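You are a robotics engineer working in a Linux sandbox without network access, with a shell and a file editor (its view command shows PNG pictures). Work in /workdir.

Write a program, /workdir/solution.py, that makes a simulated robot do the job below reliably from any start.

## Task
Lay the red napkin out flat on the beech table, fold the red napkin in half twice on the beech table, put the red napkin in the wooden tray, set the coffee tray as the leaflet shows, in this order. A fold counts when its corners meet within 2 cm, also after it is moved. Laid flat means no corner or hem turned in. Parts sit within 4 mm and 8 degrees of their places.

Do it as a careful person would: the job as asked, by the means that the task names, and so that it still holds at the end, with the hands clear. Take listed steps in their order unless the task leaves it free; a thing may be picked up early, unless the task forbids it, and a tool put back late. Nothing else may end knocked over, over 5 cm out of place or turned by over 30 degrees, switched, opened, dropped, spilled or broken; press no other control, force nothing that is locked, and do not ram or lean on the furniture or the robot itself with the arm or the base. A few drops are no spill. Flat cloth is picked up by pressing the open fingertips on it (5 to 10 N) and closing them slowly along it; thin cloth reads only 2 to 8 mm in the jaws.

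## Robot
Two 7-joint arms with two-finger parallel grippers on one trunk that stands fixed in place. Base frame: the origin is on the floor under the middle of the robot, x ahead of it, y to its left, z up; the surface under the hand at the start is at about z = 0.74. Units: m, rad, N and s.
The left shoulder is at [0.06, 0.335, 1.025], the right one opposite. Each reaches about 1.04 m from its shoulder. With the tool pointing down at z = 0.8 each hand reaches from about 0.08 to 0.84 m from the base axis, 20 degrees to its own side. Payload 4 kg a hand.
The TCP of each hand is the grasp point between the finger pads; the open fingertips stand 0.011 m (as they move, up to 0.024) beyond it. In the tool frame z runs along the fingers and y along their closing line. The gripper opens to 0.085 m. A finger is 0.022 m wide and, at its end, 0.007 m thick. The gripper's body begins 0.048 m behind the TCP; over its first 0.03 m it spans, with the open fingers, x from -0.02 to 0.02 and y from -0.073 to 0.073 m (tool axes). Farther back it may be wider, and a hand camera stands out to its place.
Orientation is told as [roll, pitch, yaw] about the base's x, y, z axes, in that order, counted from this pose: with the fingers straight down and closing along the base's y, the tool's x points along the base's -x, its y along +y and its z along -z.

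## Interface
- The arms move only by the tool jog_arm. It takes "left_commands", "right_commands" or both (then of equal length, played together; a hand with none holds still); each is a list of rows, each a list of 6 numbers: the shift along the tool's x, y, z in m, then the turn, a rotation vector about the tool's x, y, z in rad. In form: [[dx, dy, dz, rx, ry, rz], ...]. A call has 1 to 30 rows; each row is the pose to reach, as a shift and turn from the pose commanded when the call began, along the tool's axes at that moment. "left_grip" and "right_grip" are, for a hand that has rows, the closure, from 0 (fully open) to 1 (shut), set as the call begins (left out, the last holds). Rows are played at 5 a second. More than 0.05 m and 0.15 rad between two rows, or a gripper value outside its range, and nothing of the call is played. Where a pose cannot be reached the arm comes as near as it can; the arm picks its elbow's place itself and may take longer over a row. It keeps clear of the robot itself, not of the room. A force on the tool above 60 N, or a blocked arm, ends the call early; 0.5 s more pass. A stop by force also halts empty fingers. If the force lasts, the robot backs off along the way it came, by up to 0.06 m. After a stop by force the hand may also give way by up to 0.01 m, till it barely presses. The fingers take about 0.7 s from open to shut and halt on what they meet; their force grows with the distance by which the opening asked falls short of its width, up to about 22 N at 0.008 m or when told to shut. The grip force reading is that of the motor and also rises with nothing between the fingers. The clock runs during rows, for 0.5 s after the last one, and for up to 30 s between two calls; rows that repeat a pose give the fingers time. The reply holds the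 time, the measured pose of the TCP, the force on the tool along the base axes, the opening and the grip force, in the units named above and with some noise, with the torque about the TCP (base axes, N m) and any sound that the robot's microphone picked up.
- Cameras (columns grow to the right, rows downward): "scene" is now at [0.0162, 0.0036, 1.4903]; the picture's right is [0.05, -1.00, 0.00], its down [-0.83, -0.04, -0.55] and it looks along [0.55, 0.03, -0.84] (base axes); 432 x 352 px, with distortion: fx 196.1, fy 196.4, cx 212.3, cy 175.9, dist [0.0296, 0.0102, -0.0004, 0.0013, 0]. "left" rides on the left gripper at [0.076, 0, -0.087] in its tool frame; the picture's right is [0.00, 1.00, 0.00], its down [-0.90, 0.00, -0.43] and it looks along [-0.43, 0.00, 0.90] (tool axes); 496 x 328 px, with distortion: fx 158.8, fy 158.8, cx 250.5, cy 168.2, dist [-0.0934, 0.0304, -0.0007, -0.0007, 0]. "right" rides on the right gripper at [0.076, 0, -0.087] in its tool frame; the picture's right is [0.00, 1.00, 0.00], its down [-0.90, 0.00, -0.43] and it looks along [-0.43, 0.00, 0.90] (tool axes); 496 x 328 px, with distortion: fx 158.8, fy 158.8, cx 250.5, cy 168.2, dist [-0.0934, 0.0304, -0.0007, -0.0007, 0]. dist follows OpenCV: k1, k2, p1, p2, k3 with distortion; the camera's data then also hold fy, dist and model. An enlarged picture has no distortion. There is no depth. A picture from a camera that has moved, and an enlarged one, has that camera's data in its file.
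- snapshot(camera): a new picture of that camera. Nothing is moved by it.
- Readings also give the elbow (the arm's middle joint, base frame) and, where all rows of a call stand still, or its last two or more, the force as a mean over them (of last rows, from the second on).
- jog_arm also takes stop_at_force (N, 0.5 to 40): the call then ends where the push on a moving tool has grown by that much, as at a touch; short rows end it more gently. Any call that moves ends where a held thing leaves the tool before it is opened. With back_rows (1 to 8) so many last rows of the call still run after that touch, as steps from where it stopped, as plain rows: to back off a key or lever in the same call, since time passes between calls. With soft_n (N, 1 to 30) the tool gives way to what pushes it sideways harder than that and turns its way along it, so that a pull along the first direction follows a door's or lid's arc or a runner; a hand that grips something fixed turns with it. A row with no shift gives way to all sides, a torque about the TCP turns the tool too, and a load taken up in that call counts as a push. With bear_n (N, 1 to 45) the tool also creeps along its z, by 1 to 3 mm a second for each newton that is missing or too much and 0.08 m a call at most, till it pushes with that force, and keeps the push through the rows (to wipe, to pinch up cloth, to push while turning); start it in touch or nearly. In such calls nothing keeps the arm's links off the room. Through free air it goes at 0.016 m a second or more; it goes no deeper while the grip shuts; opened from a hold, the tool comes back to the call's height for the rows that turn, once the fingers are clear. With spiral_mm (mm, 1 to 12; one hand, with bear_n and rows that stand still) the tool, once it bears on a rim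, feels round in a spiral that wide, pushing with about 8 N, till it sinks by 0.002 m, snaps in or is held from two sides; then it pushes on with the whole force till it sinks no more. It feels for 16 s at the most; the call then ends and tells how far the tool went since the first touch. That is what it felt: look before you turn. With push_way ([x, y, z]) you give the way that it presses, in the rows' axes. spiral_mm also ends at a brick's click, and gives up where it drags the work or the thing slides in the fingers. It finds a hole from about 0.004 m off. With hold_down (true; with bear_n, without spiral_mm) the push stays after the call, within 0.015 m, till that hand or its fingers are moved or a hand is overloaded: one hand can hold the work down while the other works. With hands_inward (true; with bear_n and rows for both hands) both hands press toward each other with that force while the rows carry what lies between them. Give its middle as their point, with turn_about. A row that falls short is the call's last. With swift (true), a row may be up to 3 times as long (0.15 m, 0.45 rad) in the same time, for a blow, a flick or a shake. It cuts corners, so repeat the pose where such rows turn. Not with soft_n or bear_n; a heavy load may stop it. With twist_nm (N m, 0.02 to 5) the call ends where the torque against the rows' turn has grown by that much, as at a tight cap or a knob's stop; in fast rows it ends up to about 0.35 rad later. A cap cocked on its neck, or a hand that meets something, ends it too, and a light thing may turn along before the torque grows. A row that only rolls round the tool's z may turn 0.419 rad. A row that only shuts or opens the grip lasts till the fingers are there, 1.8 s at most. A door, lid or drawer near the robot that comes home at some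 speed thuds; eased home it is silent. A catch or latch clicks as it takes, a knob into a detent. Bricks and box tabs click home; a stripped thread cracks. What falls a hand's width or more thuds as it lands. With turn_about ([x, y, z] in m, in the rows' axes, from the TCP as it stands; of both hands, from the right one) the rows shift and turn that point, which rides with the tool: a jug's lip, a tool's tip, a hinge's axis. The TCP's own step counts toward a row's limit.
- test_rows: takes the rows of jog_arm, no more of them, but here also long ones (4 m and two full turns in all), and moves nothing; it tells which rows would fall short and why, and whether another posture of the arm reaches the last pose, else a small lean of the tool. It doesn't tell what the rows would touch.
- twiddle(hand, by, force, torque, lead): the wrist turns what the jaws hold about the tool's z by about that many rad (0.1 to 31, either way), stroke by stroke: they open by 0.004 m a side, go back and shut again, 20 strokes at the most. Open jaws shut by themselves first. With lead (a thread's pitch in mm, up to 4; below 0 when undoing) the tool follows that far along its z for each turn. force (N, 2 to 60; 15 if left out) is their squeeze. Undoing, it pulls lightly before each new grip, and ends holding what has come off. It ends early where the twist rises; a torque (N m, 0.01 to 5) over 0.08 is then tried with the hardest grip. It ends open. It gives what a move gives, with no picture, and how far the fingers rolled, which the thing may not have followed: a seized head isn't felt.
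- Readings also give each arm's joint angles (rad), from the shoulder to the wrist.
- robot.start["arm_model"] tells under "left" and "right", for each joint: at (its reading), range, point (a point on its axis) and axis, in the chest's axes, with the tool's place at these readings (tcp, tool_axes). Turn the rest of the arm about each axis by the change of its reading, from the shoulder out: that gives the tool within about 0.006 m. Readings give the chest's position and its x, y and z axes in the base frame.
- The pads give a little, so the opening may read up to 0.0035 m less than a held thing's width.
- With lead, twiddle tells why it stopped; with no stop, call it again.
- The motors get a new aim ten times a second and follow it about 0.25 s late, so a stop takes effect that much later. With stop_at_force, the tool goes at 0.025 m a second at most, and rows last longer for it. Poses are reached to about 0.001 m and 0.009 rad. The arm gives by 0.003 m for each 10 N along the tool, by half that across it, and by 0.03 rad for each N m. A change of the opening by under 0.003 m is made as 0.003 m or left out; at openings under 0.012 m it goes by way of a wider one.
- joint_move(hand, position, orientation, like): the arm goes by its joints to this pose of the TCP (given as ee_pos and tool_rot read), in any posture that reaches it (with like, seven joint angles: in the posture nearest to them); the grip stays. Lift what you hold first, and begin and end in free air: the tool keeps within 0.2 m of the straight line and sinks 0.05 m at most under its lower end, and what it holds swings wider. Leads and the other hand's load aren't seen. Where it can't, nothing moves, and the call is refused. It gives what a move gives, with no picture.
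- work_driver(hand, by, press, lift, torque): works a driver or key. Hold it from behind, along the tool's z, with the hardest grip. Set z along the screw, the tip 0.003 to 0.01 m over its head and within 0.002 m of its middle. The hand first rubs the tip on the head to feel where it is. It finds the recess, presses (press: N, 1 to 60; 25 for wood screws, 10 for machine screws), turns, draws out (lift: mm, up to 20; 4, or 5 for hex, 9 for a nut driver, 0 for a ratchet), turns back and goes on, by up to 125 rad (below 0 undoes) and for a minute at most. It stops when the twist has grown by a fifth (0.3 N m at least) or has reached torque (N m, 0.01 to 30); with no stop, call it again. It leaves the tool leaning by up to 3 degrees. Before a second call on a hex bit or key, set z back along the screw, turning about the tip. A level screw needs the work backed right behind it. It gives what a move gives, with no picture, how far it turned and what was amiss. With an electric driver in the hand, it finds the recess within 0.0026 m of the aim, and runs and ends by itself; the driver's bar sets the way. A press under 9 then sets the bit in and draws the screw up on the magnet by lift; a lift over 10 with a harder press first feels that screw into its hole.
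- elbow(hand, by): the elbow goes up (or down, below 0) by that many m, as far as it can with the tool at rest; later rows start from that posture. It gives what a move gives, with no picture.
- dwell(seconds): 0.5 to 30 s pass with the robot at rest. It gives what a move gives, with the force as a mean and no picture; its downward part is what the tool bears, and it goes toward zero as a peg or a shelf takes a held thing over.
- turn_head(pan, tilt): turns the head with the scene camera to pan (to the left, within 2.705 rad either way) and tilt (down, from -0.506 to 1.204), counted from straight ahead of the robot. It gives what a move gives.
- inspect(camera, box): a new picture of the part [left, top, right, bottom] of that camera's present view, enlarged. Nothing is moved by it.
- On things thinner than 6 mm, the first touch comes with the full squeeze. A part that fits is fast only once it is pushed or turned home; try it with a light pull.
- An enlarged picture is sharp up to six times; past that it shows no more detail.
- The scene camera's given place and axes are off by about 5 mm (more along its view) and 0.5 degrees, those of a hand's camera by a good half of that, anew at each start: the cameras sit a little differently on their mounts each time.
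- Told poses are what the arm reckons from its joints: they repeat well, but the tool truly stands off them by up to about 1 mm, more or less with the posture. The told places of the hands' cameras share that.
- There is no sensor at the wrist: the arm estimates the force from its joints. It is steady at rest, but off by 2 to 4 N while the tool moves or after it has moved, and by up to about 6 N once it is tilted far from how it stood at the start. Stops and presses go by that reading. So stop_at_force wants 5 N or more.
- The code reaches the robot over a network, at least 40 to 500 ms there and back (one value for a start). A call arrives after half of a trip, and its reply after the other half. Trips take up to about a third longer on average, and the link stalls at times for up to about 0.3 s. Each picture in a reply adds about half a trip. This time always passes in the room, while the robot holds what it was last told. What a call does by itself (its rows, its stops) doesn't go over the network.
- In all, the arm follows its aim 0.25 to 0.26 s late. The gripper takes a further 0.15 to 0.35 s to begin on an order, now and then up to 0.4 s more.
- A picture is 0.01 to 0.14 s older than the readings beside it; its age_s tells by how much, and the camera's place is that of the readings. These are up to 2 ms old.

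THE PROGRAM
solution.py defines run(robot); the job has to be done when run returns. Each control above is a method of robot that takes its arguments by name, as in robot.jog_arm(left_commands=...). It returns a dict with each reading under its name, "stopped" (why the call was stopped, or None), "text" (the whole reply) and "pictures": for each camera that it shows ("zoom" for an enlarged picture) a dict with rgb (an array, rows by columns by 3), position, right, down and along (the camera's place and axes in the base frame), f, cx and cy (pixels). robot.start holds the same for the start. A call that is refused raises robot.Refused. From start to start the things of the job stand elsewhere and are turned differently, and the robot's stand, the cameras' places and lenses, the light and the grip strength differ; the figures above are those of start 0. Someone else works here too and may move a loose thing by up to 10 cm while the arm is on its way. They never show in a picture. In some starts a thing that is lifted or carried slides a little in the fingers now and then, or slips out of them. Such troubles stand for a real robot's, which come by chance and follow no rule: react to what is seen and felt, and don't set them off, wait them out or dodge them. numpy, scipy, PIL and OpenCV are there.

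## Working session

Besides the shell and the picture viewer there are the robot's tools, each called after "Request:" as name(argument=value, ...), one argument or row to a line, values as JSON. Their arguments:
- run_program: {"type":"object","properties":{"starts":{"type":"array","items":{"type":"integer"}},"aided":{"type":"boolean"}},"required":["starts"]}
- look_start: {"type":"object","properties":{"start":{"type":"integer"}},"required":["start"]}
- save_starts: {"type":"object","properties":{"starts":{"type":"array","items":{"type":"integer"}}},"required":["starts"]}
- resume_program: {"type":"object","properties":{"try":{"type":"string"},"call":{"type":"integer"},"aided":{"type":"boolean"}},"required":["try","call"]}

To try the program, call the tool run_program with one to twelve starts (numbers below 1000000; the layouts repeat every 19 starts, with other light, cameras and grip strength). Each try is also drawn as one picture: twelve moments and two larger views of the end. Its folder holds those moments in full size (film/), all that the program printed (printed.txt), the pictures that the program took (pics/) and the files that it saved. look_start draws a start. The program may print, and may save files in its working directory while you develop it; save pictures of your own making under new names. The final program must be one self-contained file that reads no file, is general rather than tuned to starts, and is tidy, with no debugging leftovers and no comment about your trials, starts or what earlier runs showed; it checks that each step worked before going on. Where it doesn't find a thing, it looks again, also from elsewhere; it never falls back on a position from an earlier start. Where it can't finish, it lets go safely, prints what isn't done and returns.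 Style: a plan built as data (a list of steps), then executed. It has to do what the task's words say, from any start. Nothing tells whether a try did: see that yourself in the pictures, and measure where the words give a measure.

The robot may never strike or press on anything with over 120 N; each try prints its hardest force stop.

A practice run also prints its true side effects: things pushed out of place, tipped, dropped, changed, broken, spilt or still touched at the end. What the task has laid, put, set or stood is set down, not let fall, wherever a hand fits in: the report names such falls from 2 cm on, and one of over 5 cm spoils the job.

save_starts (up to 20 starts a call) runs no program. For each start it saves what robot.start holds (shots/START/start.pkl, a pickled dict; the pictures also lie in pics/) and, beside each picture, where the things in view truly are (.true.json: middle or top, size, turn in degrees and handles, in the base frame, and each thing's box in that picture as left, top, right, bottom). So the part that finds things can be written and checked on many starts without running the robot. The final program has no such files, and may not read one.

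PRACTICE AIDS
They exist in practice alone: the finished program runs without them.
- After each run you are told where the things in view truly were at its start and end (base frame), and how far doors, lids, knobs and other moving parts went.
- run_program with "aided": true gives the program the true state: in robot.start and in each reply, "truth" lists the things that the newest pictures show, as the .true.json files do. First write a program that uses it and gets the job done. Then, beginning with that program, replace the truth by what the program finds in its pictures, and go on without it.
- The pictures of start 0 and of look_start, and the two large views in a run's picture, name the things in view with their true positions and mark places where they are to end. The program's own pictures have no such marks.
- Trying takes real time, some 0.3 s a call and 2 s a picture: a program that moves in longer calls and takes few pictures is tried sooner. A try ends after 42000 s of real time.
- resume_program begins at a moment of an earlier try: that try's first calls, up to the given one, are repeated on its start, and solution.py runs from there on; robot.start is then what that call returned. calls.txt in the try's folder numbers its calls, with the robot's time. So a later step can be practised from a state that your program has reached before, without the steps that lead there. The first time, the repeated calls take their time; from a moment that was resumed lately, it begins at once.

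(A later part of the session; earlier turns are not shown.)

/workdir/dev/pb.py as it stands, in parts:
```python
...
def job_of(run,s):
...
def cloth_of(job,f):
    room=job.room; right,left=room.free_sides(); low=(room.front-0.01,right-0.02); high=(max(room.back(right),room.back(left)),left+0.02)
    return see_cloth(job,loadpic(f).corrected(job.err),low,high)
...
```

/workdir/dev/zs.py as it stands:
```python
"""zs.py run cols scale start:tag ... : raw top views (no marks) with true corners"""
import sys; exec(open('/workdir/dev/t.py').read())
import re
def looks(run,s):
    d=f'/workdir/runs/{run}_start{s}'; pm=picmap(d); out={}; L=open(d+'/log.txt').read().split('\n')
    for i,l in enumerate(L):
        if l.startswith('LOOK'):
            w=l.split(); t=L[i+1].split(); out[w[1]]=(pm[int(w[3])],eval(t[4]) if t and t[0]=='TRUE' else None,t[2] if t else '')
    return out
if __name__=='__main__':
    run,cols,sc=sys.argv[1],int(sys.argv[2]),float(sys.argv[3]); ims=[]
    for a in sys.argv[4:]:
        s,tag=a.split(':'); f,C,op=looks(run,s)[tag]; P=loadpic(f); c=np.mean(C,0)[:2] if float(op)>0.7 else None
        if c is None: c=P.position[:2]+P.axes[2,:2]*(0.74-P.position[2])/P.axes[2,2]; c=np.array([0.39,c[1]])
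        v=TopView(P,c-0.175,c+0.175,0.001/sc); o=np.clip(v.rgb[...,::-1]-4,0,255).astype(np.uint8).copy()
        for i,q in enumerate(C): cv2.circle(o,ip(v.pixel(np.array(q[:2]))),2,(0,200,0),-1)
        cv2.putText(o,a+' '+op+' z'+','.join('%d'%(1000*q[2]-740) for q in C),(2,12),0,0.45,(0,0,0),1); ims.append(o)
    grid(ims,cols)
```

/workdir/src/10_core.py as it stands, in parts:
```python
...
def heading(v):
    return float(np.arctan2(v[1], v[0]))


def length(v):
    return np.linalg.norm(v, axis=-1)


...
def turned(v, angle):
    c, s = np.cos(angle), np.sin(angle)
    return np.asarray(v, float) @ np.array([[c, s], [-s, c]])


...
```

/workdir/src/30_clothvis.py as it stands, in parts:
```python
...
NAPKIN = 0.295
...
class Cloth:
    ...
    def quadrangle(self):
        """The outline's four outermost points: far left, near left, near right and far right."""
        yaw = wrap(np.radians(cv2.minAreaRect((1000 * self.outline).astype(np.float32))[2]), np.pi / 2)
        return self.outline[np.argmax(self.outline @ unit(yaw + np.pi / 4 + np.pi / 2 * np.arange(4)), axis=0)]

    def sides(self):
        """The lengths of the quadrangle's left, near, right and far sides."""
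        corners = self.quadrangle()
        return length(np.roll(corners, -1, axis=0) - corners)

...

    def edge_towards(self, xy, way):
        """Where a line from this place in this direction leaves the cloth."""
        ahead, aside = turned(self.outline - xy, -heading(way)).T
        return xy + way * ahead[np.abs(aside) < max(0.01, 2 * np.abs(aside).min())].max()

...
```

View /tmp/m0.png

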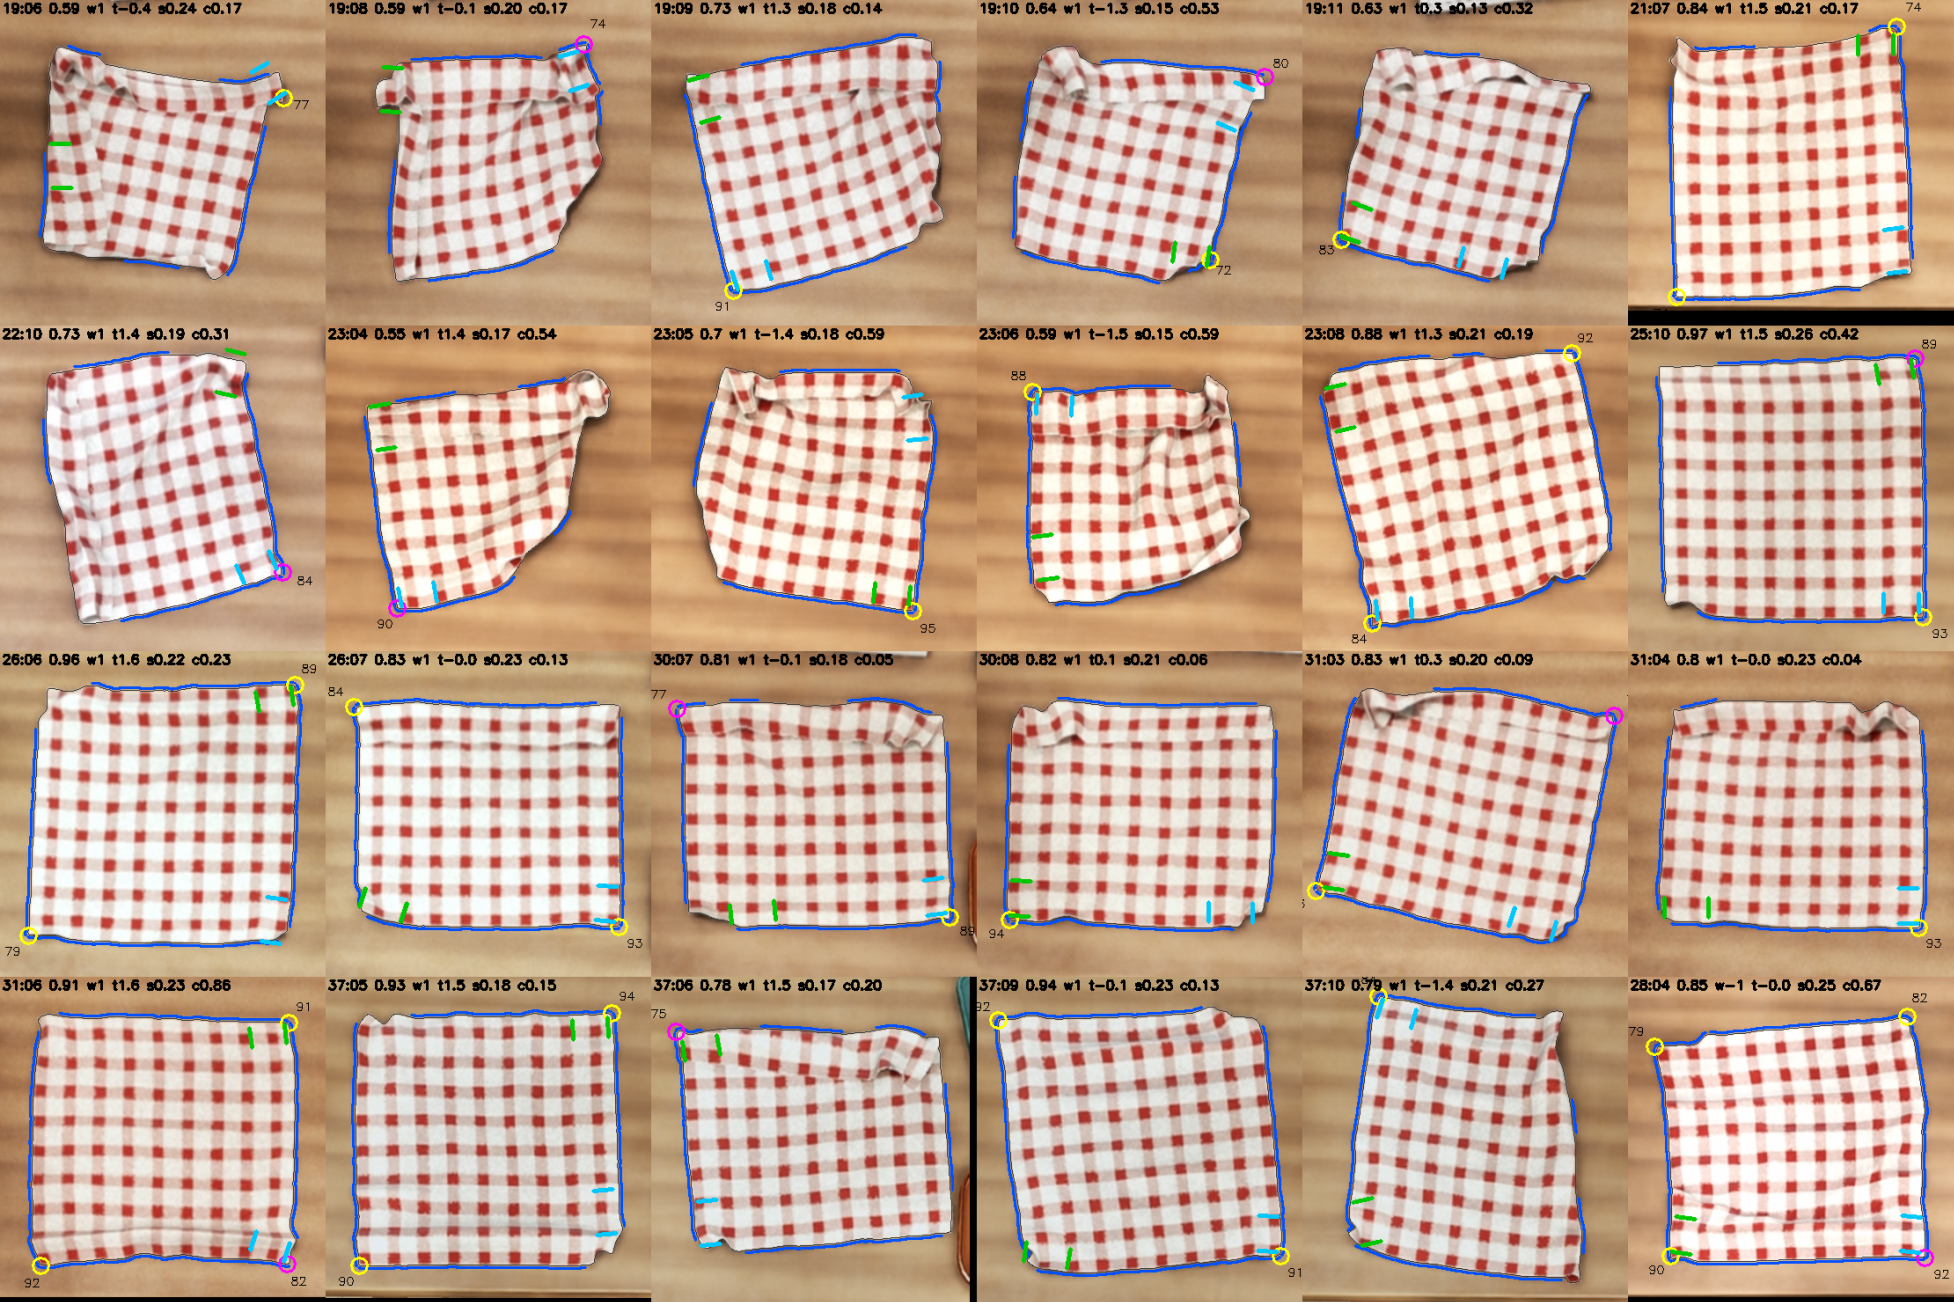

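```bash
cd /workdir; python3 - <<'EOF'
import re
p='src/30_clothvis.py'; s=open(p).read()
old=s[s.index("    def sides(self):"):s.index("    def edge_towards(")]
new='''    def frame(self):
        """Where the lines through the outline's four sides meet: the corners, as they would be if none were turned in."""
        ends = np.roll(self.quadrangle(), -1, axis=0)
        lines = []
        for first, last in zip(self.quadrangle(), ends):
            along, aside = turned(self.outline - first, -heading(last - first)).T
            on_side = (np.abs(along / length(last - first) - 0.5) < 0.42) & (np.abs(aside) < 0.04)
            if on_side.sum() < 10:
                return self.quadrangle()
            vx, vy, x, y = cv2.fitLine((1000 * self.outline[on_side]).astype(np.float32), cv2.DIST_L1, 0, 0.01, 0.01).ravel()
            lines.append((-vy, vx, (vx * y - vy * x) / 1000))
        pairs = np.stack([lines, np.roll(lines, 1, axis=0)], axis=1).astype(float)
        return np.array([np.linalg.lstsq(pair[:, :2], pair[:, 2], rcond=None)[0] for pair in pairs])

    def sides(self):
        """The lengths of the frame's left, near, right and far sides."""
        corners = self.frame()
        return length(np.roll(corners, -1, axis=0) - corners)

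    def bulge(self):
        """How far the outline strays from the frame."""
        polygon = (1000 * self.frame()).astype(np.float32)
        return max(abs(cv2.pointPolygonTest(polygon, point, True)) for point in (1000 * self.outline[::4]).tolist()) / 1000

    def blunted(self):
        """By how much the outline falls short of each corner of the frame."""
        corners = self.frame()
        outward = corners - corners.mean(axis=0)
        outward /= length(outward)[:, None]
        return np.sum(corners * outward, axis=1) - (self.outline @ outward.T).max(axis=0)

'''
s=s.replace(old,new); open(p,'w').write(s)
EOF
cat > dev/cs.py <<'EOF'
import sys; exec(open('/workdir/dev/pb.py').read().split("if __name__=='__main__':\n    run,cols,sc=sys.argv[1],int(sys.argv[2]),float(sys.argv[3])\n    grid")[0])
run=sys.argv[1]; ims=[]
for d in sorted(glob.glob(f'/workdir/runs/{run}_start*')):
    s=d.split('start')[1]; job=job_of(run,s)
    for tag,(f,C,op) in looks(run,s).items():
        if float(op)<float(sys.argv[2]): continue
        c=cloth_of(job,f); F=c.frame(); C=np.array(C); idx=[int(np.argmin(length(C[:,:2]-q))) for q in F]; D=C[idx,:2]-F; D-=np.median(D,axis=0)
        sc=[max([k.score for k in c.corners if length(k.xy-q)<0.025]+[0]) for q in F]
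        print(f'{s}:{tag} op{op} a{c.area/NAPKIN**2:.2f} h{c.hem.mean():.2f} s{(1000*c.sides()).round().astype(int)} b{1000*c.bulge():.0f} |',' | '.join(f'c{i} z{1000*C[i,2]-740:.0f} d{1000*length(e):.0f} bl{1000*b:.0f} {100*k:.0f}' for i,e,b,k in zip(idx,D,c.blunted(),sc)))
EOF
python3 dev/cs.py 016 0.8
```

```text
21:06 op0.8 a0.82 h0.83 s[226 307 262 278] b22 | c2 z1 d8 bl3 96 | c1 z1 d32 bl2 0 | c0 z1 d11 bl8 90 | c3 z28 d8 bl-2 0
21:07 op0.84 a0.85 h0.70 s[282 269 277 260] b18 | c1 z1 d13 bl-8 0 | c0 z1 d35 bl6 74 | c3 z21 d2 bl7 0 | c2 z1 d3 bl-4 74
21:08 op0.93 a0.96 h0.75 s[292 307 294 269] b10 | c2 z1 d3 bl-1 85 | c1 z6 d11 bl8 94 | c0 z4 d8 bl11 0 | c3 z1 d7 bl5 0
21:09 op0.98 a0.99 h0.78 s[294 300 281 298] b7 | c1 z3 d7 bl2 83 | c0 z6 d4 bl6 95 | c3 z11 d5 bl2 72 | c2 z1 d3 bl-2 0
21:10 op0.99 a1.02 h0.94 s[292 291 302 304] b4 | c0 z2 d6 bl4 90 | c3 z6 d5 bl2 93 | c2 z1 d2 bl2 96 | c1 z3 d5 bl3 94
21:11 op0.99 a1.02 h0.94 s[292 291 302 304] b4 | c0 z2 d6 bl4 90 | c3 z6 d5 bl2 94 | c2 z1 d2 bl2 96 | c1 z3 d5 bl2 94
22:11 op0.93 a0.96 h0.82 s[293 310 295 266] b13 | c2 z1 d36 bl1 0 | c3 z1 d11 bl14 94 | c0 z5 d10 bl9 93 | c1 z8 d11 bl0 84
23:08 op0.88 a0.91 h0.81 s[312 283 248 296] b14 | c1 z10 d30 bl22 0 | c2 z2 d22 bl6 85 | c3 z20 d24 bl19 0 | c0 z1 d19 bl4 92
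23:09 op0.85 a0.88 h0.85 s[266 295 267 280] b11 | c1 z12 d27 bl4 0 | c0 z4 d18 bl5 94 | c3 z1 d29 bl12 91 | c2 z8 d18 bl-5 89
23:10 op0.89 a0.92 h0.87 s[274 295 267 297] b15 | c1 z11 d23 bl19 0 | c0 z1 d12 bl-6 93 | c3 z1 d14 bl6 89 | c2 z2 d13 bl0 96
25:03 op0.9 a0.90 h0.89 s[256 298 285 276] b14 | c2 z1 d10 bl-2 96 | c3 z1 d17 bl1 93 | c0 z1 d7 bl2 91 | c1 z1 d4 bl3 93
25:04 op0.96 a0.96 h0.96 s[281 293 294 285] b7 | c2 z1 d9 bl-3 96 | c3 z1 d5 bl6 91 | c0 z1 d3 bl-1 90 | c1 z2 d3 bl4 94
25:05 op0.96 a0.96 h0.96 s[281 293 294 285] b7 | c2 z1 d9 bl-3 95 | c3 z1 d6 bl6 92 | c0 z1 d3 bl-1 91 | c1 z2 d3 bl4 93
25:09 op0.96 a0.97 h0.92 s[280 297 292 293] b11 | c3 z14 d9 bl4 0 | c2 z1 d3 bl4 89 | c1 z1 d6 bl6 93 | c0 z3 d3 bl1 93
25:10 op0.97 a0.98 h0.87 s[283 294 298 295] b17 | c0 z1 d2 bl-2 0 | c3 z15 d8 bl11 0 | c2 z1 d2 bl4 93 | c1 z1 d4 bl6 90
25:11 op0.99 a0.98 h0.90 s[286 294 293 294] b8 | c1 z1 d4 bl3 0 | c0 z2 d1 bl2 92 | c3 z9 d5 bl10 0 | c2 z1 d1 bl6 88
25:12 op0.99 a0.98 h0.90 s[287 294 293 294] b8 | c1 z1 d4 bl3 0 | c0 z2 d1 bl2 92 | c3 z9 d5 bl10 0 | c2 z1 d1 bl5 86
26:05 op0.88 a0.88 h0.84 s[274 297 248 290] b13 | c3 z1 d6 bl3 89 | c0 z1 d5 bl7 0 | c1 z9 d31 bl6 0 | c2 z1 d5 bl3 90
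26:06 op0.96 a0.97 h0.88 s[282 297 293 294] b9 | c3 z1 d9 bl4 0 | c0 z10 d3 bl5 80 | c1 z13 d10 bl13 0 | c2 z1 d4 bl3 89
26:07 op0.83 a0.85 h0.88 s[254 299 246 294] b13 | c0 z2 d30 bl1 84 | c3 z23 d28 bl15 0 | c2 z1 d18 bl2 94 | c1 z12 d20 bl-3 0
28:04 op0.85 a0.87 h0.91 s[254 283 270 292] b10 | c3 z1 d6 bl1 80 | c2 z4 d7 bl0 91 | c1 z1 d3 bl-0 92 | c0 z1 d7 bl10 82
28:05 op0.88 a0.89 h0.91 s[247 280 288 301] b13 | c3 z1 d10 bl5 81 | c2 z1 d7 bl-7 75 | c1 z1 d3 bl3 95 | c0 z1 d3 bl9 90
28:06 op0.96 a0.99 h0.86 s[275 294 303 300] b7 | c0 z1 d4 bl-1 82 | c3 z1 d5 bl4 81 | c2 z2 d6 bl4 93 | c1 z1 d7 bl7 92
28:07 op0.96 a0.99 h0.86 s[275 294 303 300] b8 | c0 z1 d4 bl-1 82 | c3 z1 d5 bl4 80 | c2 z2 d6 bl4 93 | c1 z1 d7 bl6 93
30:07 op0.81 a0.85 h0.72 s[253 299 251 295] b13 | c2 z3 d23 bl1 77 | c1 z22 d24 bl11 0 | c0 z4 d23 bl6 89 | c3 z17 d46 bl9 0
30:08 op0.82 a0.84 h0.81 s[243 297 254 298] b18 | c1 z6 d42 bl10 0 | c2 z1 d19 bl2 94 | c3 z20 d47 bl20 0 | c0 z2 d19 bl3 0
30:09 op0.8 a0.83 h0.82 s[248 296 243 300] b8 | c2 z1 d17 bl1 96 | c1 z6 d23 bl7 94 | c0 z1 d17 bl6 94 | c3 z17 d39 bl7 0
30:10 op0.84 a0.86 h0.90 s[235 303 262 295] b18 | c2 z4 d12 bl1 93 | c1 z1 d20 bl1 0 | c0 z1 d14 bl4 93 | c3 z1 d23 bl14 0
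30:11 op0.97 a1.00 h0.87 s[298 299 291 292] b15 | c1 z2 d16 bl9 80 | c0 z1 d5 bl4 0 | c3 z1 d29 bl17 0 | c2 z3 d5 bl0 85
31:03 op0.83 a0.86 h0.86 s[242 291 273 297] b13 | c3 z10 d52 bl12 0 | c2 z2 d18 bl-1 97 | c1 z16 d32 bl19 0 | c0 z12 d19 bl6 72
31:04 op0.8 a0.85 h0.69 s[252 304 258 282] b10 | c2 z6 d29 bl8 0 | c3 z1 d27 bl9 0 | c0 z1 d25 bl8 93 | c1 z17 d30 bl13 0
31:05 op0.83 a0.86 h0.78 s[245 296 269 293] b18 | c3 z1 d63 bl24 0 | c2 z1 d7 bl7 95 | c1 z14 d14 bl11 85 | c0 z6 d31 bl4 0
31:06 op0.91 a0.93 h0.91 s[278 298 266 295] b8 | c3 z13 d8 bl5 0 | c2 z1 d11 bl5 93 | c1 z1 d4 bl-2 82 | c0 z1 d10 bl7 92
31:07 op0.87 a0.88 h0.81 s[282 296 230 300] b35 | c3 z13 d9 bl6 73 | c2 z1 d14 bl5 91 | c1 z1 d35 bl-11 0 | c0 z2 d12 bl8 93
31:08 op0.97 a0.99 h0.93 s[292 295 286 300] b5 | c3 z14 d13 bl4 85 | c2 z1 d4 bl1 94 | c1 z7 d5 bl4 89 | c0 z2 d5 bl6 94
31:09 op0.97 a0.99 h0.93 s[292 295 286 299] b5 | c3 z14 d13 bl4 86 | c2 z1 d4 bl1 93 | c1 z7 d5 bl4 89 | c0 z2 d5 bl6 94
33:03 op0.86 a0.86 h0.91 s[245 295 272 287] b6 | c3 z2 d13 bl1 82 | c2 z5 d13 bl2 96 | c1 z5 d17 bl8 91 | c0 z10 d22 bl8 76
33:04 op0.97 a0.96 h0.95 s[280 295 286 292] b7 | c3 z5 d6 bl3 92 | c2 z1 d2 bl-1 96 | c1 z1 d5 bl6 95 | c0 z4 d3 bl4 93
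33:05 op0.99 a0.98 h0.95 s[287 292 291 292] b3 | c3 z3 d2 bl0 95 | c2 z1 d3 bl-1 97 | c1 z1 d1 bl2 96 | c0 z3 d1 bl2 94
33:06 op0.99 a0.98 h0.96 s[287 292 291 293] b3 | c3 z3 d3 bl0 95 | c2 z1 d3 bl-1 96 | c1 z1 d1 bl2 96 | c0 z3 d0 bl2 94
34:05 op0.84 a0.86 h0.85 s[300 300 283 227] b16 | c2 z1 d4 bl1 0 | c3 z1 d22 bl22 90 | c0 z13 d9 bl6 94 | c1 z1 d12 bl9 0
34:06 op0.93 a0.95 h0.88 s[290 291 275 301] b17 | c2 z2 d7 bl2 93 | c3 z1 d8 bl9 92 | c0 z8 d5 bl6 0 | c1 z2 d13 bl10 78
34:07 op0.97 a1.00 h0.94 s[295 297 288 299] b7 | c2 z1 d8 bl0 92 | c3 z1 d7 bl6 92 | c0 z7 d2 bl4 94 | c1 z2 d9 bl6 77
34:08 op0.97 a1.00 h0.94 s[295 297 288 299] b7 | c2 z1 d8 bl0 92 | c3 z1 d7 bl6 92 | c0 z7 d2 bl4 94 | c1 z2 d9 bl6 77
37:05 op0.93 a0.96 h0.85 s[280 301 285 291] b16 | c1 z10 d17 bl5 0 | c2 z1 d5 bl2 91 | c3 z1 d34 bl17 0 | c0 z2 d5 bl2 94
37:09 op0.94 a0.97 h0.89 s[294 295 279 298] b12 | c0 z3 d5 bl0 92 | c1 z16 d18 bl16 0 | c2 z1 d5 bl5 91 | c3 z1 d37 bl11 0
37:11 op0.97 a1.01 h0.92 s[299 297 295 300] b11 | c1 z3 d29 bl17 0 | c2 z1 d8 bl6 90 | c3 z1 d7 bl7 88 | c0 z2 d7 bl5 91
```

```bash
cd /workdir; ls runs/019_start33 | head -40; sed 's/ q\[[^]]*\]//g' runs/019_start33/log.txt | cut -c1-200; cat src/50_partvis.py
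```

```text
calls.txt
film
film.png
log.txt
pics
printed.txt
solution.py
top_Bl.png
top_Cl.png
top_Cs.png
top_Dl.png
top_El.png
top_Fl.png
top_Gl.png
top_Gs.png
START 1798682385.946799
#1 snapshot scene
#2 jog_ 10 {'swift': True,'left_grip': 0.36} t 145.1  L [.36,-.133,.82] [-.06,0,-3.14] F[-1.0,-2.0,1.0] gap 0.0541
#3 jog_ 3 {} t 146.3  L [.36,-.132,.767] [-.06,0,-3.14] F[-1.0,0,1.0] gap 0.0541
#4 jog_ 4 {'bear_n': 7} t 147.6  L [.36,-.133,.762] [-.06,0,-3.14] F[-1.0,1.0,2.0] gap 0.0541
#5 jog_ 3 {'bear_n': 7,'left_grip': 0.58} t 148.8  L [.361,-.125,.764] [-.05,0,-3.14] F[-1.0,-2.0,5.0] gap 0.037
#6 jog_ 3 {'bear_n': 7,'left_grip': 0.79} t 150.4  L [.361,-.115,.765] [-.06,0,-3.13] F[-1.0,0,8.0] gap 0.0165
#7 jog_ 3 {'bear_n': 7,'left_grip': 1.0} t 152.1  L [.361,-.106,.765] [-.06,0,-3.13] F[0,-1.0,6.0] gap 0.0023
#8 snapshot left
TRUE B 0.45 0.769 [[.325,-.135,.748],[.318,-.138,.744],[.283,.148,.742],[.283,.147,.741]] [1,7,285,286,287,288]
#9 jog_ 9 {} t 154.6  L [.358,.005,.851] [.24,0,-3.13] F[-1.0,1.0,1.0] gap 0.0023
#10 snapshot left
#11 inspect scene
TRUE C 0.31 0.852 [[.326,-.025,.851],[.307,-.027,.848],[.283,.148,.742],[.283,.147,.741]] [1,19,175,176,177,178]
#12 jog_ 8 {} t 157.0  L [.356,.114,.771] [.79,0,-3.13] F[-1.0,0,1.0] gap 0.0023
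#13 snapshot left
TRUE D 0.27 0.789 [[.325,.088,.788],[.303,.092,.789],[.283,.149,.742],[.283,.147,.741]] [2,22,58,60,72,74]
#14 jog_ 3 {'left_grip': 0.71} t 158.2  L [.356,.105,.78] [.79,0,-3.13] F[-2.0,1.0,-1.0] gap 0.0257
#15 jog_ 3 {'left_grip': 0.41} t 159.4  L [.356,.097,.789] [.79,0,-3.13] F[-3.0,1.0,-1.0] gap 0.0505
#16 snapshot left
TRUE E 0.27 0.785 [[.299,.115,.778],[.292,.119,.785],[.283,.149,.742],[.283,.147,.741]] [2,8,29,31,35,37]
#17 jog_ 4 {} t 160.8  L [.356,.137,.792] [.79,0,-3.13] F[-3.0,0,-1.0] gap 0.0505
#18 snapshot left
TRUE F 0.27 0.764 [[.297,.137,.75],[.291,.149,.747],[.283,.149,.742],[.283,.147,.741]] [2,8,8,13,17,18]
#19 jog_ 3 {} t 162.1  L [.356,.147,.872] [.79,0,-3.13] F[-1.0,2.0,2.0] gap 0.0505
#20 snapshot left
#21 inspect scene
TRUE G 0.27 0.764 [[.297,.137,.75],[.291,.149,.747],[.283,.149,.742],[.283,.147,.741]] [2,8,8,13,17,18]
END 1798682742.9690983


# ---------------------------------------------------------------- seeing the coffee things

FLOOR_Z = 0.744          # of the copper tray and of the crockery tray


def ramp(value, low, high):
    return np.clip((value - low) / (high - low), 0, 1)


def ring_of_points(radius, z, count):
    """Points round a level circle about the origin, and the circle's direction at each."""
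    angles = np.linspace(0, 2 * np.pi, count, endpoint=False)
    return at_height(radius * unit(angles).T, z), at_height(unit(angles + np.pi / 2).T, 0.0)


def line_of_points(first, last, count=8):
    return np.linspace(first, last, count), np.tile(direction(np.subtract(last, first)), (count, 1))


def joined(curves):
    return tuple(np.concatenate(part) for part in zip(*curves))


class View:
    """A picture prepared for matching: which way its edges run, whatever their contrast, and its tints."""

    def __init__(self, picture, blur=1.0):
        self.picture = picture
        image = cv2.GaussianBlur(np.log(picture.rgb.astype(np.float32) + 20), (0, 0), blur)
        down, right = np.gradient(image, axis=(0, 1))
        xx, yy, xy = (cv2.GaussianBlur((a * b).sum(axis=2), (0, 0), blur)
                      for a, b in ((right, right), (down, down), (right, down)))
        strength = 0.7 * (xx + yy) + 0.5 * cv2.GaussianBlur(xx + yy, (0, 0), 2.5 * blur) + (0.008 / blur) ** 2
        self.edges = (np.dstack([yy - xx, -2 * xy]) / strength[..., None]).astype(np.float32)
        rgb = cv2.GaussianBlur(picture.rgb.astype(np.float32), (0, 0), 0.7) + 4
        red, yellow = np.log(rgb[..., 0] / rgb[..., 1]), np.log(rgb[..., 1] / rgb[..., 2])
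        self.tints = {"white": ramp(np.abs(red) + np.abs(yellow), 0.42, 0.26) * ramp(rgb[..., 1], 50, 90),
                      "pink": ramp(np.abs(yellow), 0.25, 0.12) * ramp(red, -0.2, -0.08),
                      "brass": ramp(yellow, 0.45, 0.7) * ramp(red, 0.05, 0.2),
                      "lemon": ramp(yellow, 0.2, 0.45) * ramp(np.abs(red), 0.2, 0.12)}

    def edge_support(self, points, tangents):
        """For each point, up to about 1 if an edge runs through it along its tangent."""
        pixels = self.picture.project(points)
        x, y = np.moveaxis(self.picture.project(points + 0.001 * tangents) - pixels, -1, 0)
        edges = sample(self.edges, pixels)
        agreement = (edges[..., 0] * (x * x - y * y) + edges[..., 1] * 2 * x * y) / (x * x + y * y + 1e-9)
        return agreement * self.picture.holds(pixels)

    def blank(self, points):
        """Forget the edges of something known that lies within these points."""
        hull = cv2.convexHull(np.round(self.picture.project(points)).astype(np.int32))
        cv2.fillConvexPoly(self.edges, hull, (0, 0))

    def tint(self, name, points):
        pixels = self.picture.project(points)
        return sample(self.tints[name], pixels) * self.picture.holds(pixels)


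class Shape:
    """A round part, measured from the middle of its foot."""

    def __init__(self, radius, height, circles, tints=(), wall=None, marks=(), mark_tint=None, period=None, least=0.6):
        self.radius, self.height, self.wall, self.period, self.least = radius, height, wall, period, least
        self.circles = joined(ring_of_points(r, z, count) for r, z, count in circles)
        self.tints = [(name, ring_of_points(r, z, 10)[0]) for name, r, z in tints]
        self.marks = joined(line_of_points(*mark) for mark in marks)
        self.mark_tint = mark_tint

    def side_lines(self, eyes):
        """The wall's two outlines as seen from these places."""
        (r0, z0), (r1, z1) = self.wall
        heights = np.linspace(z0, z1, 8)
        radii = np.interp(heights, (z0, z1), (r0, r1))
        radius_at_eye = r0 + (r1 - r0) * (eyes[:, 2] - z0) / (z1 - z0)
        aside = np.arccos(np.clip(radius_at_eye / (length(eyes[:, :2]) + 1e-6), -1, 1))
        curves = []
        for sense in (1, -1):
            outward = unit(np.arctan2(eyes[:, 1], eyes[:, 0]) + sense * aside).T[:, None]
            points = at_height(outward * radii[:, None], heights)
            curves.append((points, np.broadcast_to((points[:, -1:] - points[:, :1]) / (z1 - z0), points.shape)))
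        return curves

    def match(self, feet, axes, views):
        """How well the pictures bear out each of these poses: by outline, weighed down where the tints differ."""
        total = 0
        for view in views:
            curves = [tuple(np.broadcast_to(part, (len(feet), *part.shape)) for part in self.circles)]
            if self.wall:
                curves += self.side_lines(((view.picture.position - feet)[:, None] @ axes)[:, 0])
            points, tangents = (np.concatenate(part, axis=1) @ np.swapaxes(axes, -1, -2) for part in zip(*curves))
            score = view.edge_support(feet[:, None] + points, tangents).mean(axis=1)
            for name, probes in self.tints:
                share = view.tint(name, feet[:, None] + probes @ np.swapaxes(axes, -1, -2)).mean(axis=1)
                score = score * ramp(share, -0.1, 0.5)
            total = total + score / len(views)
        return total


SWEET = [(0.0095 * x, 0.0095 * y, 0.016) for x, y in ((1, 1), (-1, 1), (-1, -1), (1, -1), (1, 1))]
SHAPES = {
    "saucer": Shape(0.046, 0.020, [(0.0458, 0.0195, 40), (0.0444, 0.0198, 30), (0.0432, 0.019, 30), (0.020, 0.008, 16)],
                    [("white", 0.032, 0.011), ("white", 0.010, 0.006)]),
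    "cup": Shape(0.0285, 0.055, [(0.0285, 0.055, 40), (0.026, 0.055, 30)], [("white", 0.018, 0.055)],
                 marks=[((0.033, y, 0.046), (0.042, y, 0.044)) for y in (0.003, -0.003)],
                 mark_tint=("white", (0.034, 0, 0.046), (0.043, 0, 0.044)), period=2 * np.pi),
    "tumbler": Shape(0.025, 0.072, [(0.024, 0.071, 40), (0.021, 0.001, 20)], wall=((0.0215, 0.008), (0.0245, 0.066)),
                     least=0.42),
    "dish": Shape(0.027, 0.027, [(0.0269, 0.027, 32), (0.0247, 0.027, 24)],
                  [("brass", 0.022, 0.026), ("pink", 0.005, 0.016)],
                  marks=list(zip(SWEET, SWEET[1:])), period=np.pi / 2),
    "lid": Shape(0.0275, 0.046, [(0.027, 0.0066, 40), (0.0064, 0.040, 12)],
                 [("brass", 0.020, 0.018), ("brass", 0.010, 0.026)]),
    "bottle": Shape(0.015, 0.080, [(0.015, 0.052, 24), (0.0076, 0.0775, 24)], [("lemon", 0.012, 0.056)],
                    wall=((0.015, 0.012), (0.015, 0.048)),
                    marks=[((-0.007, -0.0155, z), (0.007, -0.0155, z)) for z in (0.027, 0.033)],
                    mark_tint=("white", (-0.007, -0.0155, 0.030), (0.007, -0.0155, 0.030)), period=2 * np.pi),
}


class Part:
    """Where one of the coffee things is: the middle of its foot, and its axes as a matrix's columns."""

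    def __init__(self, name, foot, axes, score=0.0):
        self.name, self.shape = name, SHAPES[name]
        self.foot, self.axes, self.score = np.array(foot, float), axes, score

    @property
    def turn(self):
        return heading(self.axes[:, 0])

    @property
    def tilt(self):
        return float(np.arccos(min(self.axes[2, 2], 1.0)))

    def place(self, local):
        return self.foot + np.asarray(local) @ self.axes.T

    def bounds(self, margin):
        """Points that a picture has to hold to show the part with this margin."""
        return self.place(np.concatenate([ring_of_points(self.shape.radius + margin, z, 12)[0]
                                          for z in (0.0, self.shape.height)]))

    def best_of(self, twists, views, pivot=None):
        """The part after the best matching of these shifts and turns about the pivot, or about its top."""
        turns = Rotation.from_rotvec(twists[:, 3:]).as_matrix()
        pivot = self.place((0, 0, 0.9 * self.shape.height)) if pivot is None else pivot
        feet, axes = pivot + twists[:, :3] + turns @ (self.foot - pivot), turns @ self.axes
        scores = self.shape.match(feet, axes, views)
        best = np.argmax(scores)
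        return Part(self.name, feet[best], axes[best], float(scores[best]))

    def fitted(self, views, reach, free=2):
        """The pose near this one that matches best. Its first so many of x, y, z and two tilts may change."""
        scale = np.array([1, 1, 1, 25, 25, 0]) * np.eye(6)
        part = self.best_of(lattice(scale[:2] * 0.001, round(reach / 0.001)), views)
        for step in (0.001, 0.0005, 0.00025):
            for _ in range(12):
                before, part = part.score, part.best_of(lattice(scale[:free] * step, 1), views)
                if part.score < before + 1e-4:
                    break
        return part

    def with_marks_found(self, views):
        """The part turned about its axis to where its marks show best, if they show at all."""
        shape = self.shape
        angles = np.radians(np.arange(-180, 180)) * shape.period / (2 * np.pi)
        axes = self.axes @ Rotation.from_rotvec(angles[:, None] * [0, 0, 1]).as_matrix()
        points, tangents = (part @ np.swapaxes(axes, -1, -2) for part in shape.marks)
        total = 0
        for view in views:
            scores = view.edge_support(self.foot + points, tangents).mean(axis=1)
            if shape.mark_tint:
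                name, first, last = shape.mark_tint
                probes = self.foot + line_of_points(first, last)[0] @ np.swapaxes(axes, -1, -2)
                scores = scores * ramp(view.tint(name, probes).mean(axis=1), 0, 0.5)
            total = total + ndimage.gaussian_filter1d(scores, 2, mode="wrap")
        self.mark_score = float(total.max())
        return Part(self.name, self.foot, axes[np.argmax(total)], self.score) if total.max() > 0.25 else self


def upright(turn):
    return Rotation.from_rotvec((0, 0, turn)).as_matrix()


def parts_in(view, feet, names):
    """Those of these parts that stand at any of these places. The plainest are found first and then left out."""
    found = {}
    for name in sorted(names, key=("saucer", "dish", "cup", "lid", "bottle", "tumbler").index):
        scores = SHAPES[name].match(feet, np.eye(3)[None], [view])
        part = Part(name, feet[np.argmax(scores)], np.eye(3)).fitted([view], 0.002)
        if part.score > SHAPES[name].least:
            found[name] = part
            view.blank(part.bounds(0.002))
    return found


# For each part that stands on the copper tray: the middle of its ring, in the tray's axes, and the inner radius.
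RINGS = {"saucer": ((-0.064, 0.0), 0.027), "tumbler": ((0.042, 0.036), 0.022),
         "dish": ((0.086, -0.024), 0.021), "bottle": ((0.016, -0.044), 0.016)}
TRAY_RIM = joined(line_of_points((sense * x0, sense * y0, FLOOR_Z), (sense * x1, sense * y1, FLOOR_Z), 9)
                  for sense in (1, -1) for inset in (0.001, 0.005)
                  for x0, y0, x1, y1 in ((-0.09, 0.075 - inset, 0.09, 0.075 - inset),
                                         (0.125 - inset, -0.04, 0.125 - inset, 0.04)))


def ring_in(picture, xy, radius, reach):
    """The middle of the ring near this place, found by its dark inner wall, or None."""
    step, margin = 0.0005, radius + 0.004
    view = TopView(picture, xy - margin - reach, xy + margin + reach, step, FLOOR_Z)
    dark = cv2.morphologyEx(np.log(view.rgb[..., :2].sum(axis=2)), cv2.MORPH_BLACKHAT, np.ones((9, 9), np.uint8))
    half = int(margin / step)
    off = np.hypot(*np.mgrid[-half:half + 1, -half:half + 1]) * step - radius
    line, beside = (np.exp(-(off / width) ** 2) for width in (0.0008, 0.002))
    kernel = (line / line.sum() - beside / beside.sum()).astype(np.float32)
    response = cv2.matchTemplate(dark / (dark + 0.05) * view.seen, kernel, cv2.TM_CCORR)
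    _, score, _, pixel = cv2.minMaxLoc(cv2.resize(response, None, fx=4, fy=4, interpolation=cv2.INTER_CUBIC))
    return view.place((np.array(pixel) + 0.5) / 4 - 0.5 + half) if score > 0.085 else None


def tray_in(view, tray, reach):
    """The pose within this reach of the copper tray's known one at which its rim shows best, and how well."""
    best = np.array([*tray.centre, tray.yaw])
    for step, count in ((0.004, round(reach / 0.004)), (0.002, 2), (0.0007, 2)):
        shifts = lattice(np.eye(2) * step, count)
        options = []
        for yaw in best[2] + 10 * step * np.arange(-min(count, 8), min(count, 8) + 1):
            points, tangents = (part @ upright(yaw).T for part in TRAY_RIM)
            scores = view.edge_support(at_height(best[:2] + shifts, 0.0)[:, None] + points, tangents).mean(axis=1)
            options.append((scores.max(), *(best[:2] + shifts[np.argmax(scores)]), yaw))
        score, *best = max(options)
    return Box(best[:2], best[2], tray.size), score
```

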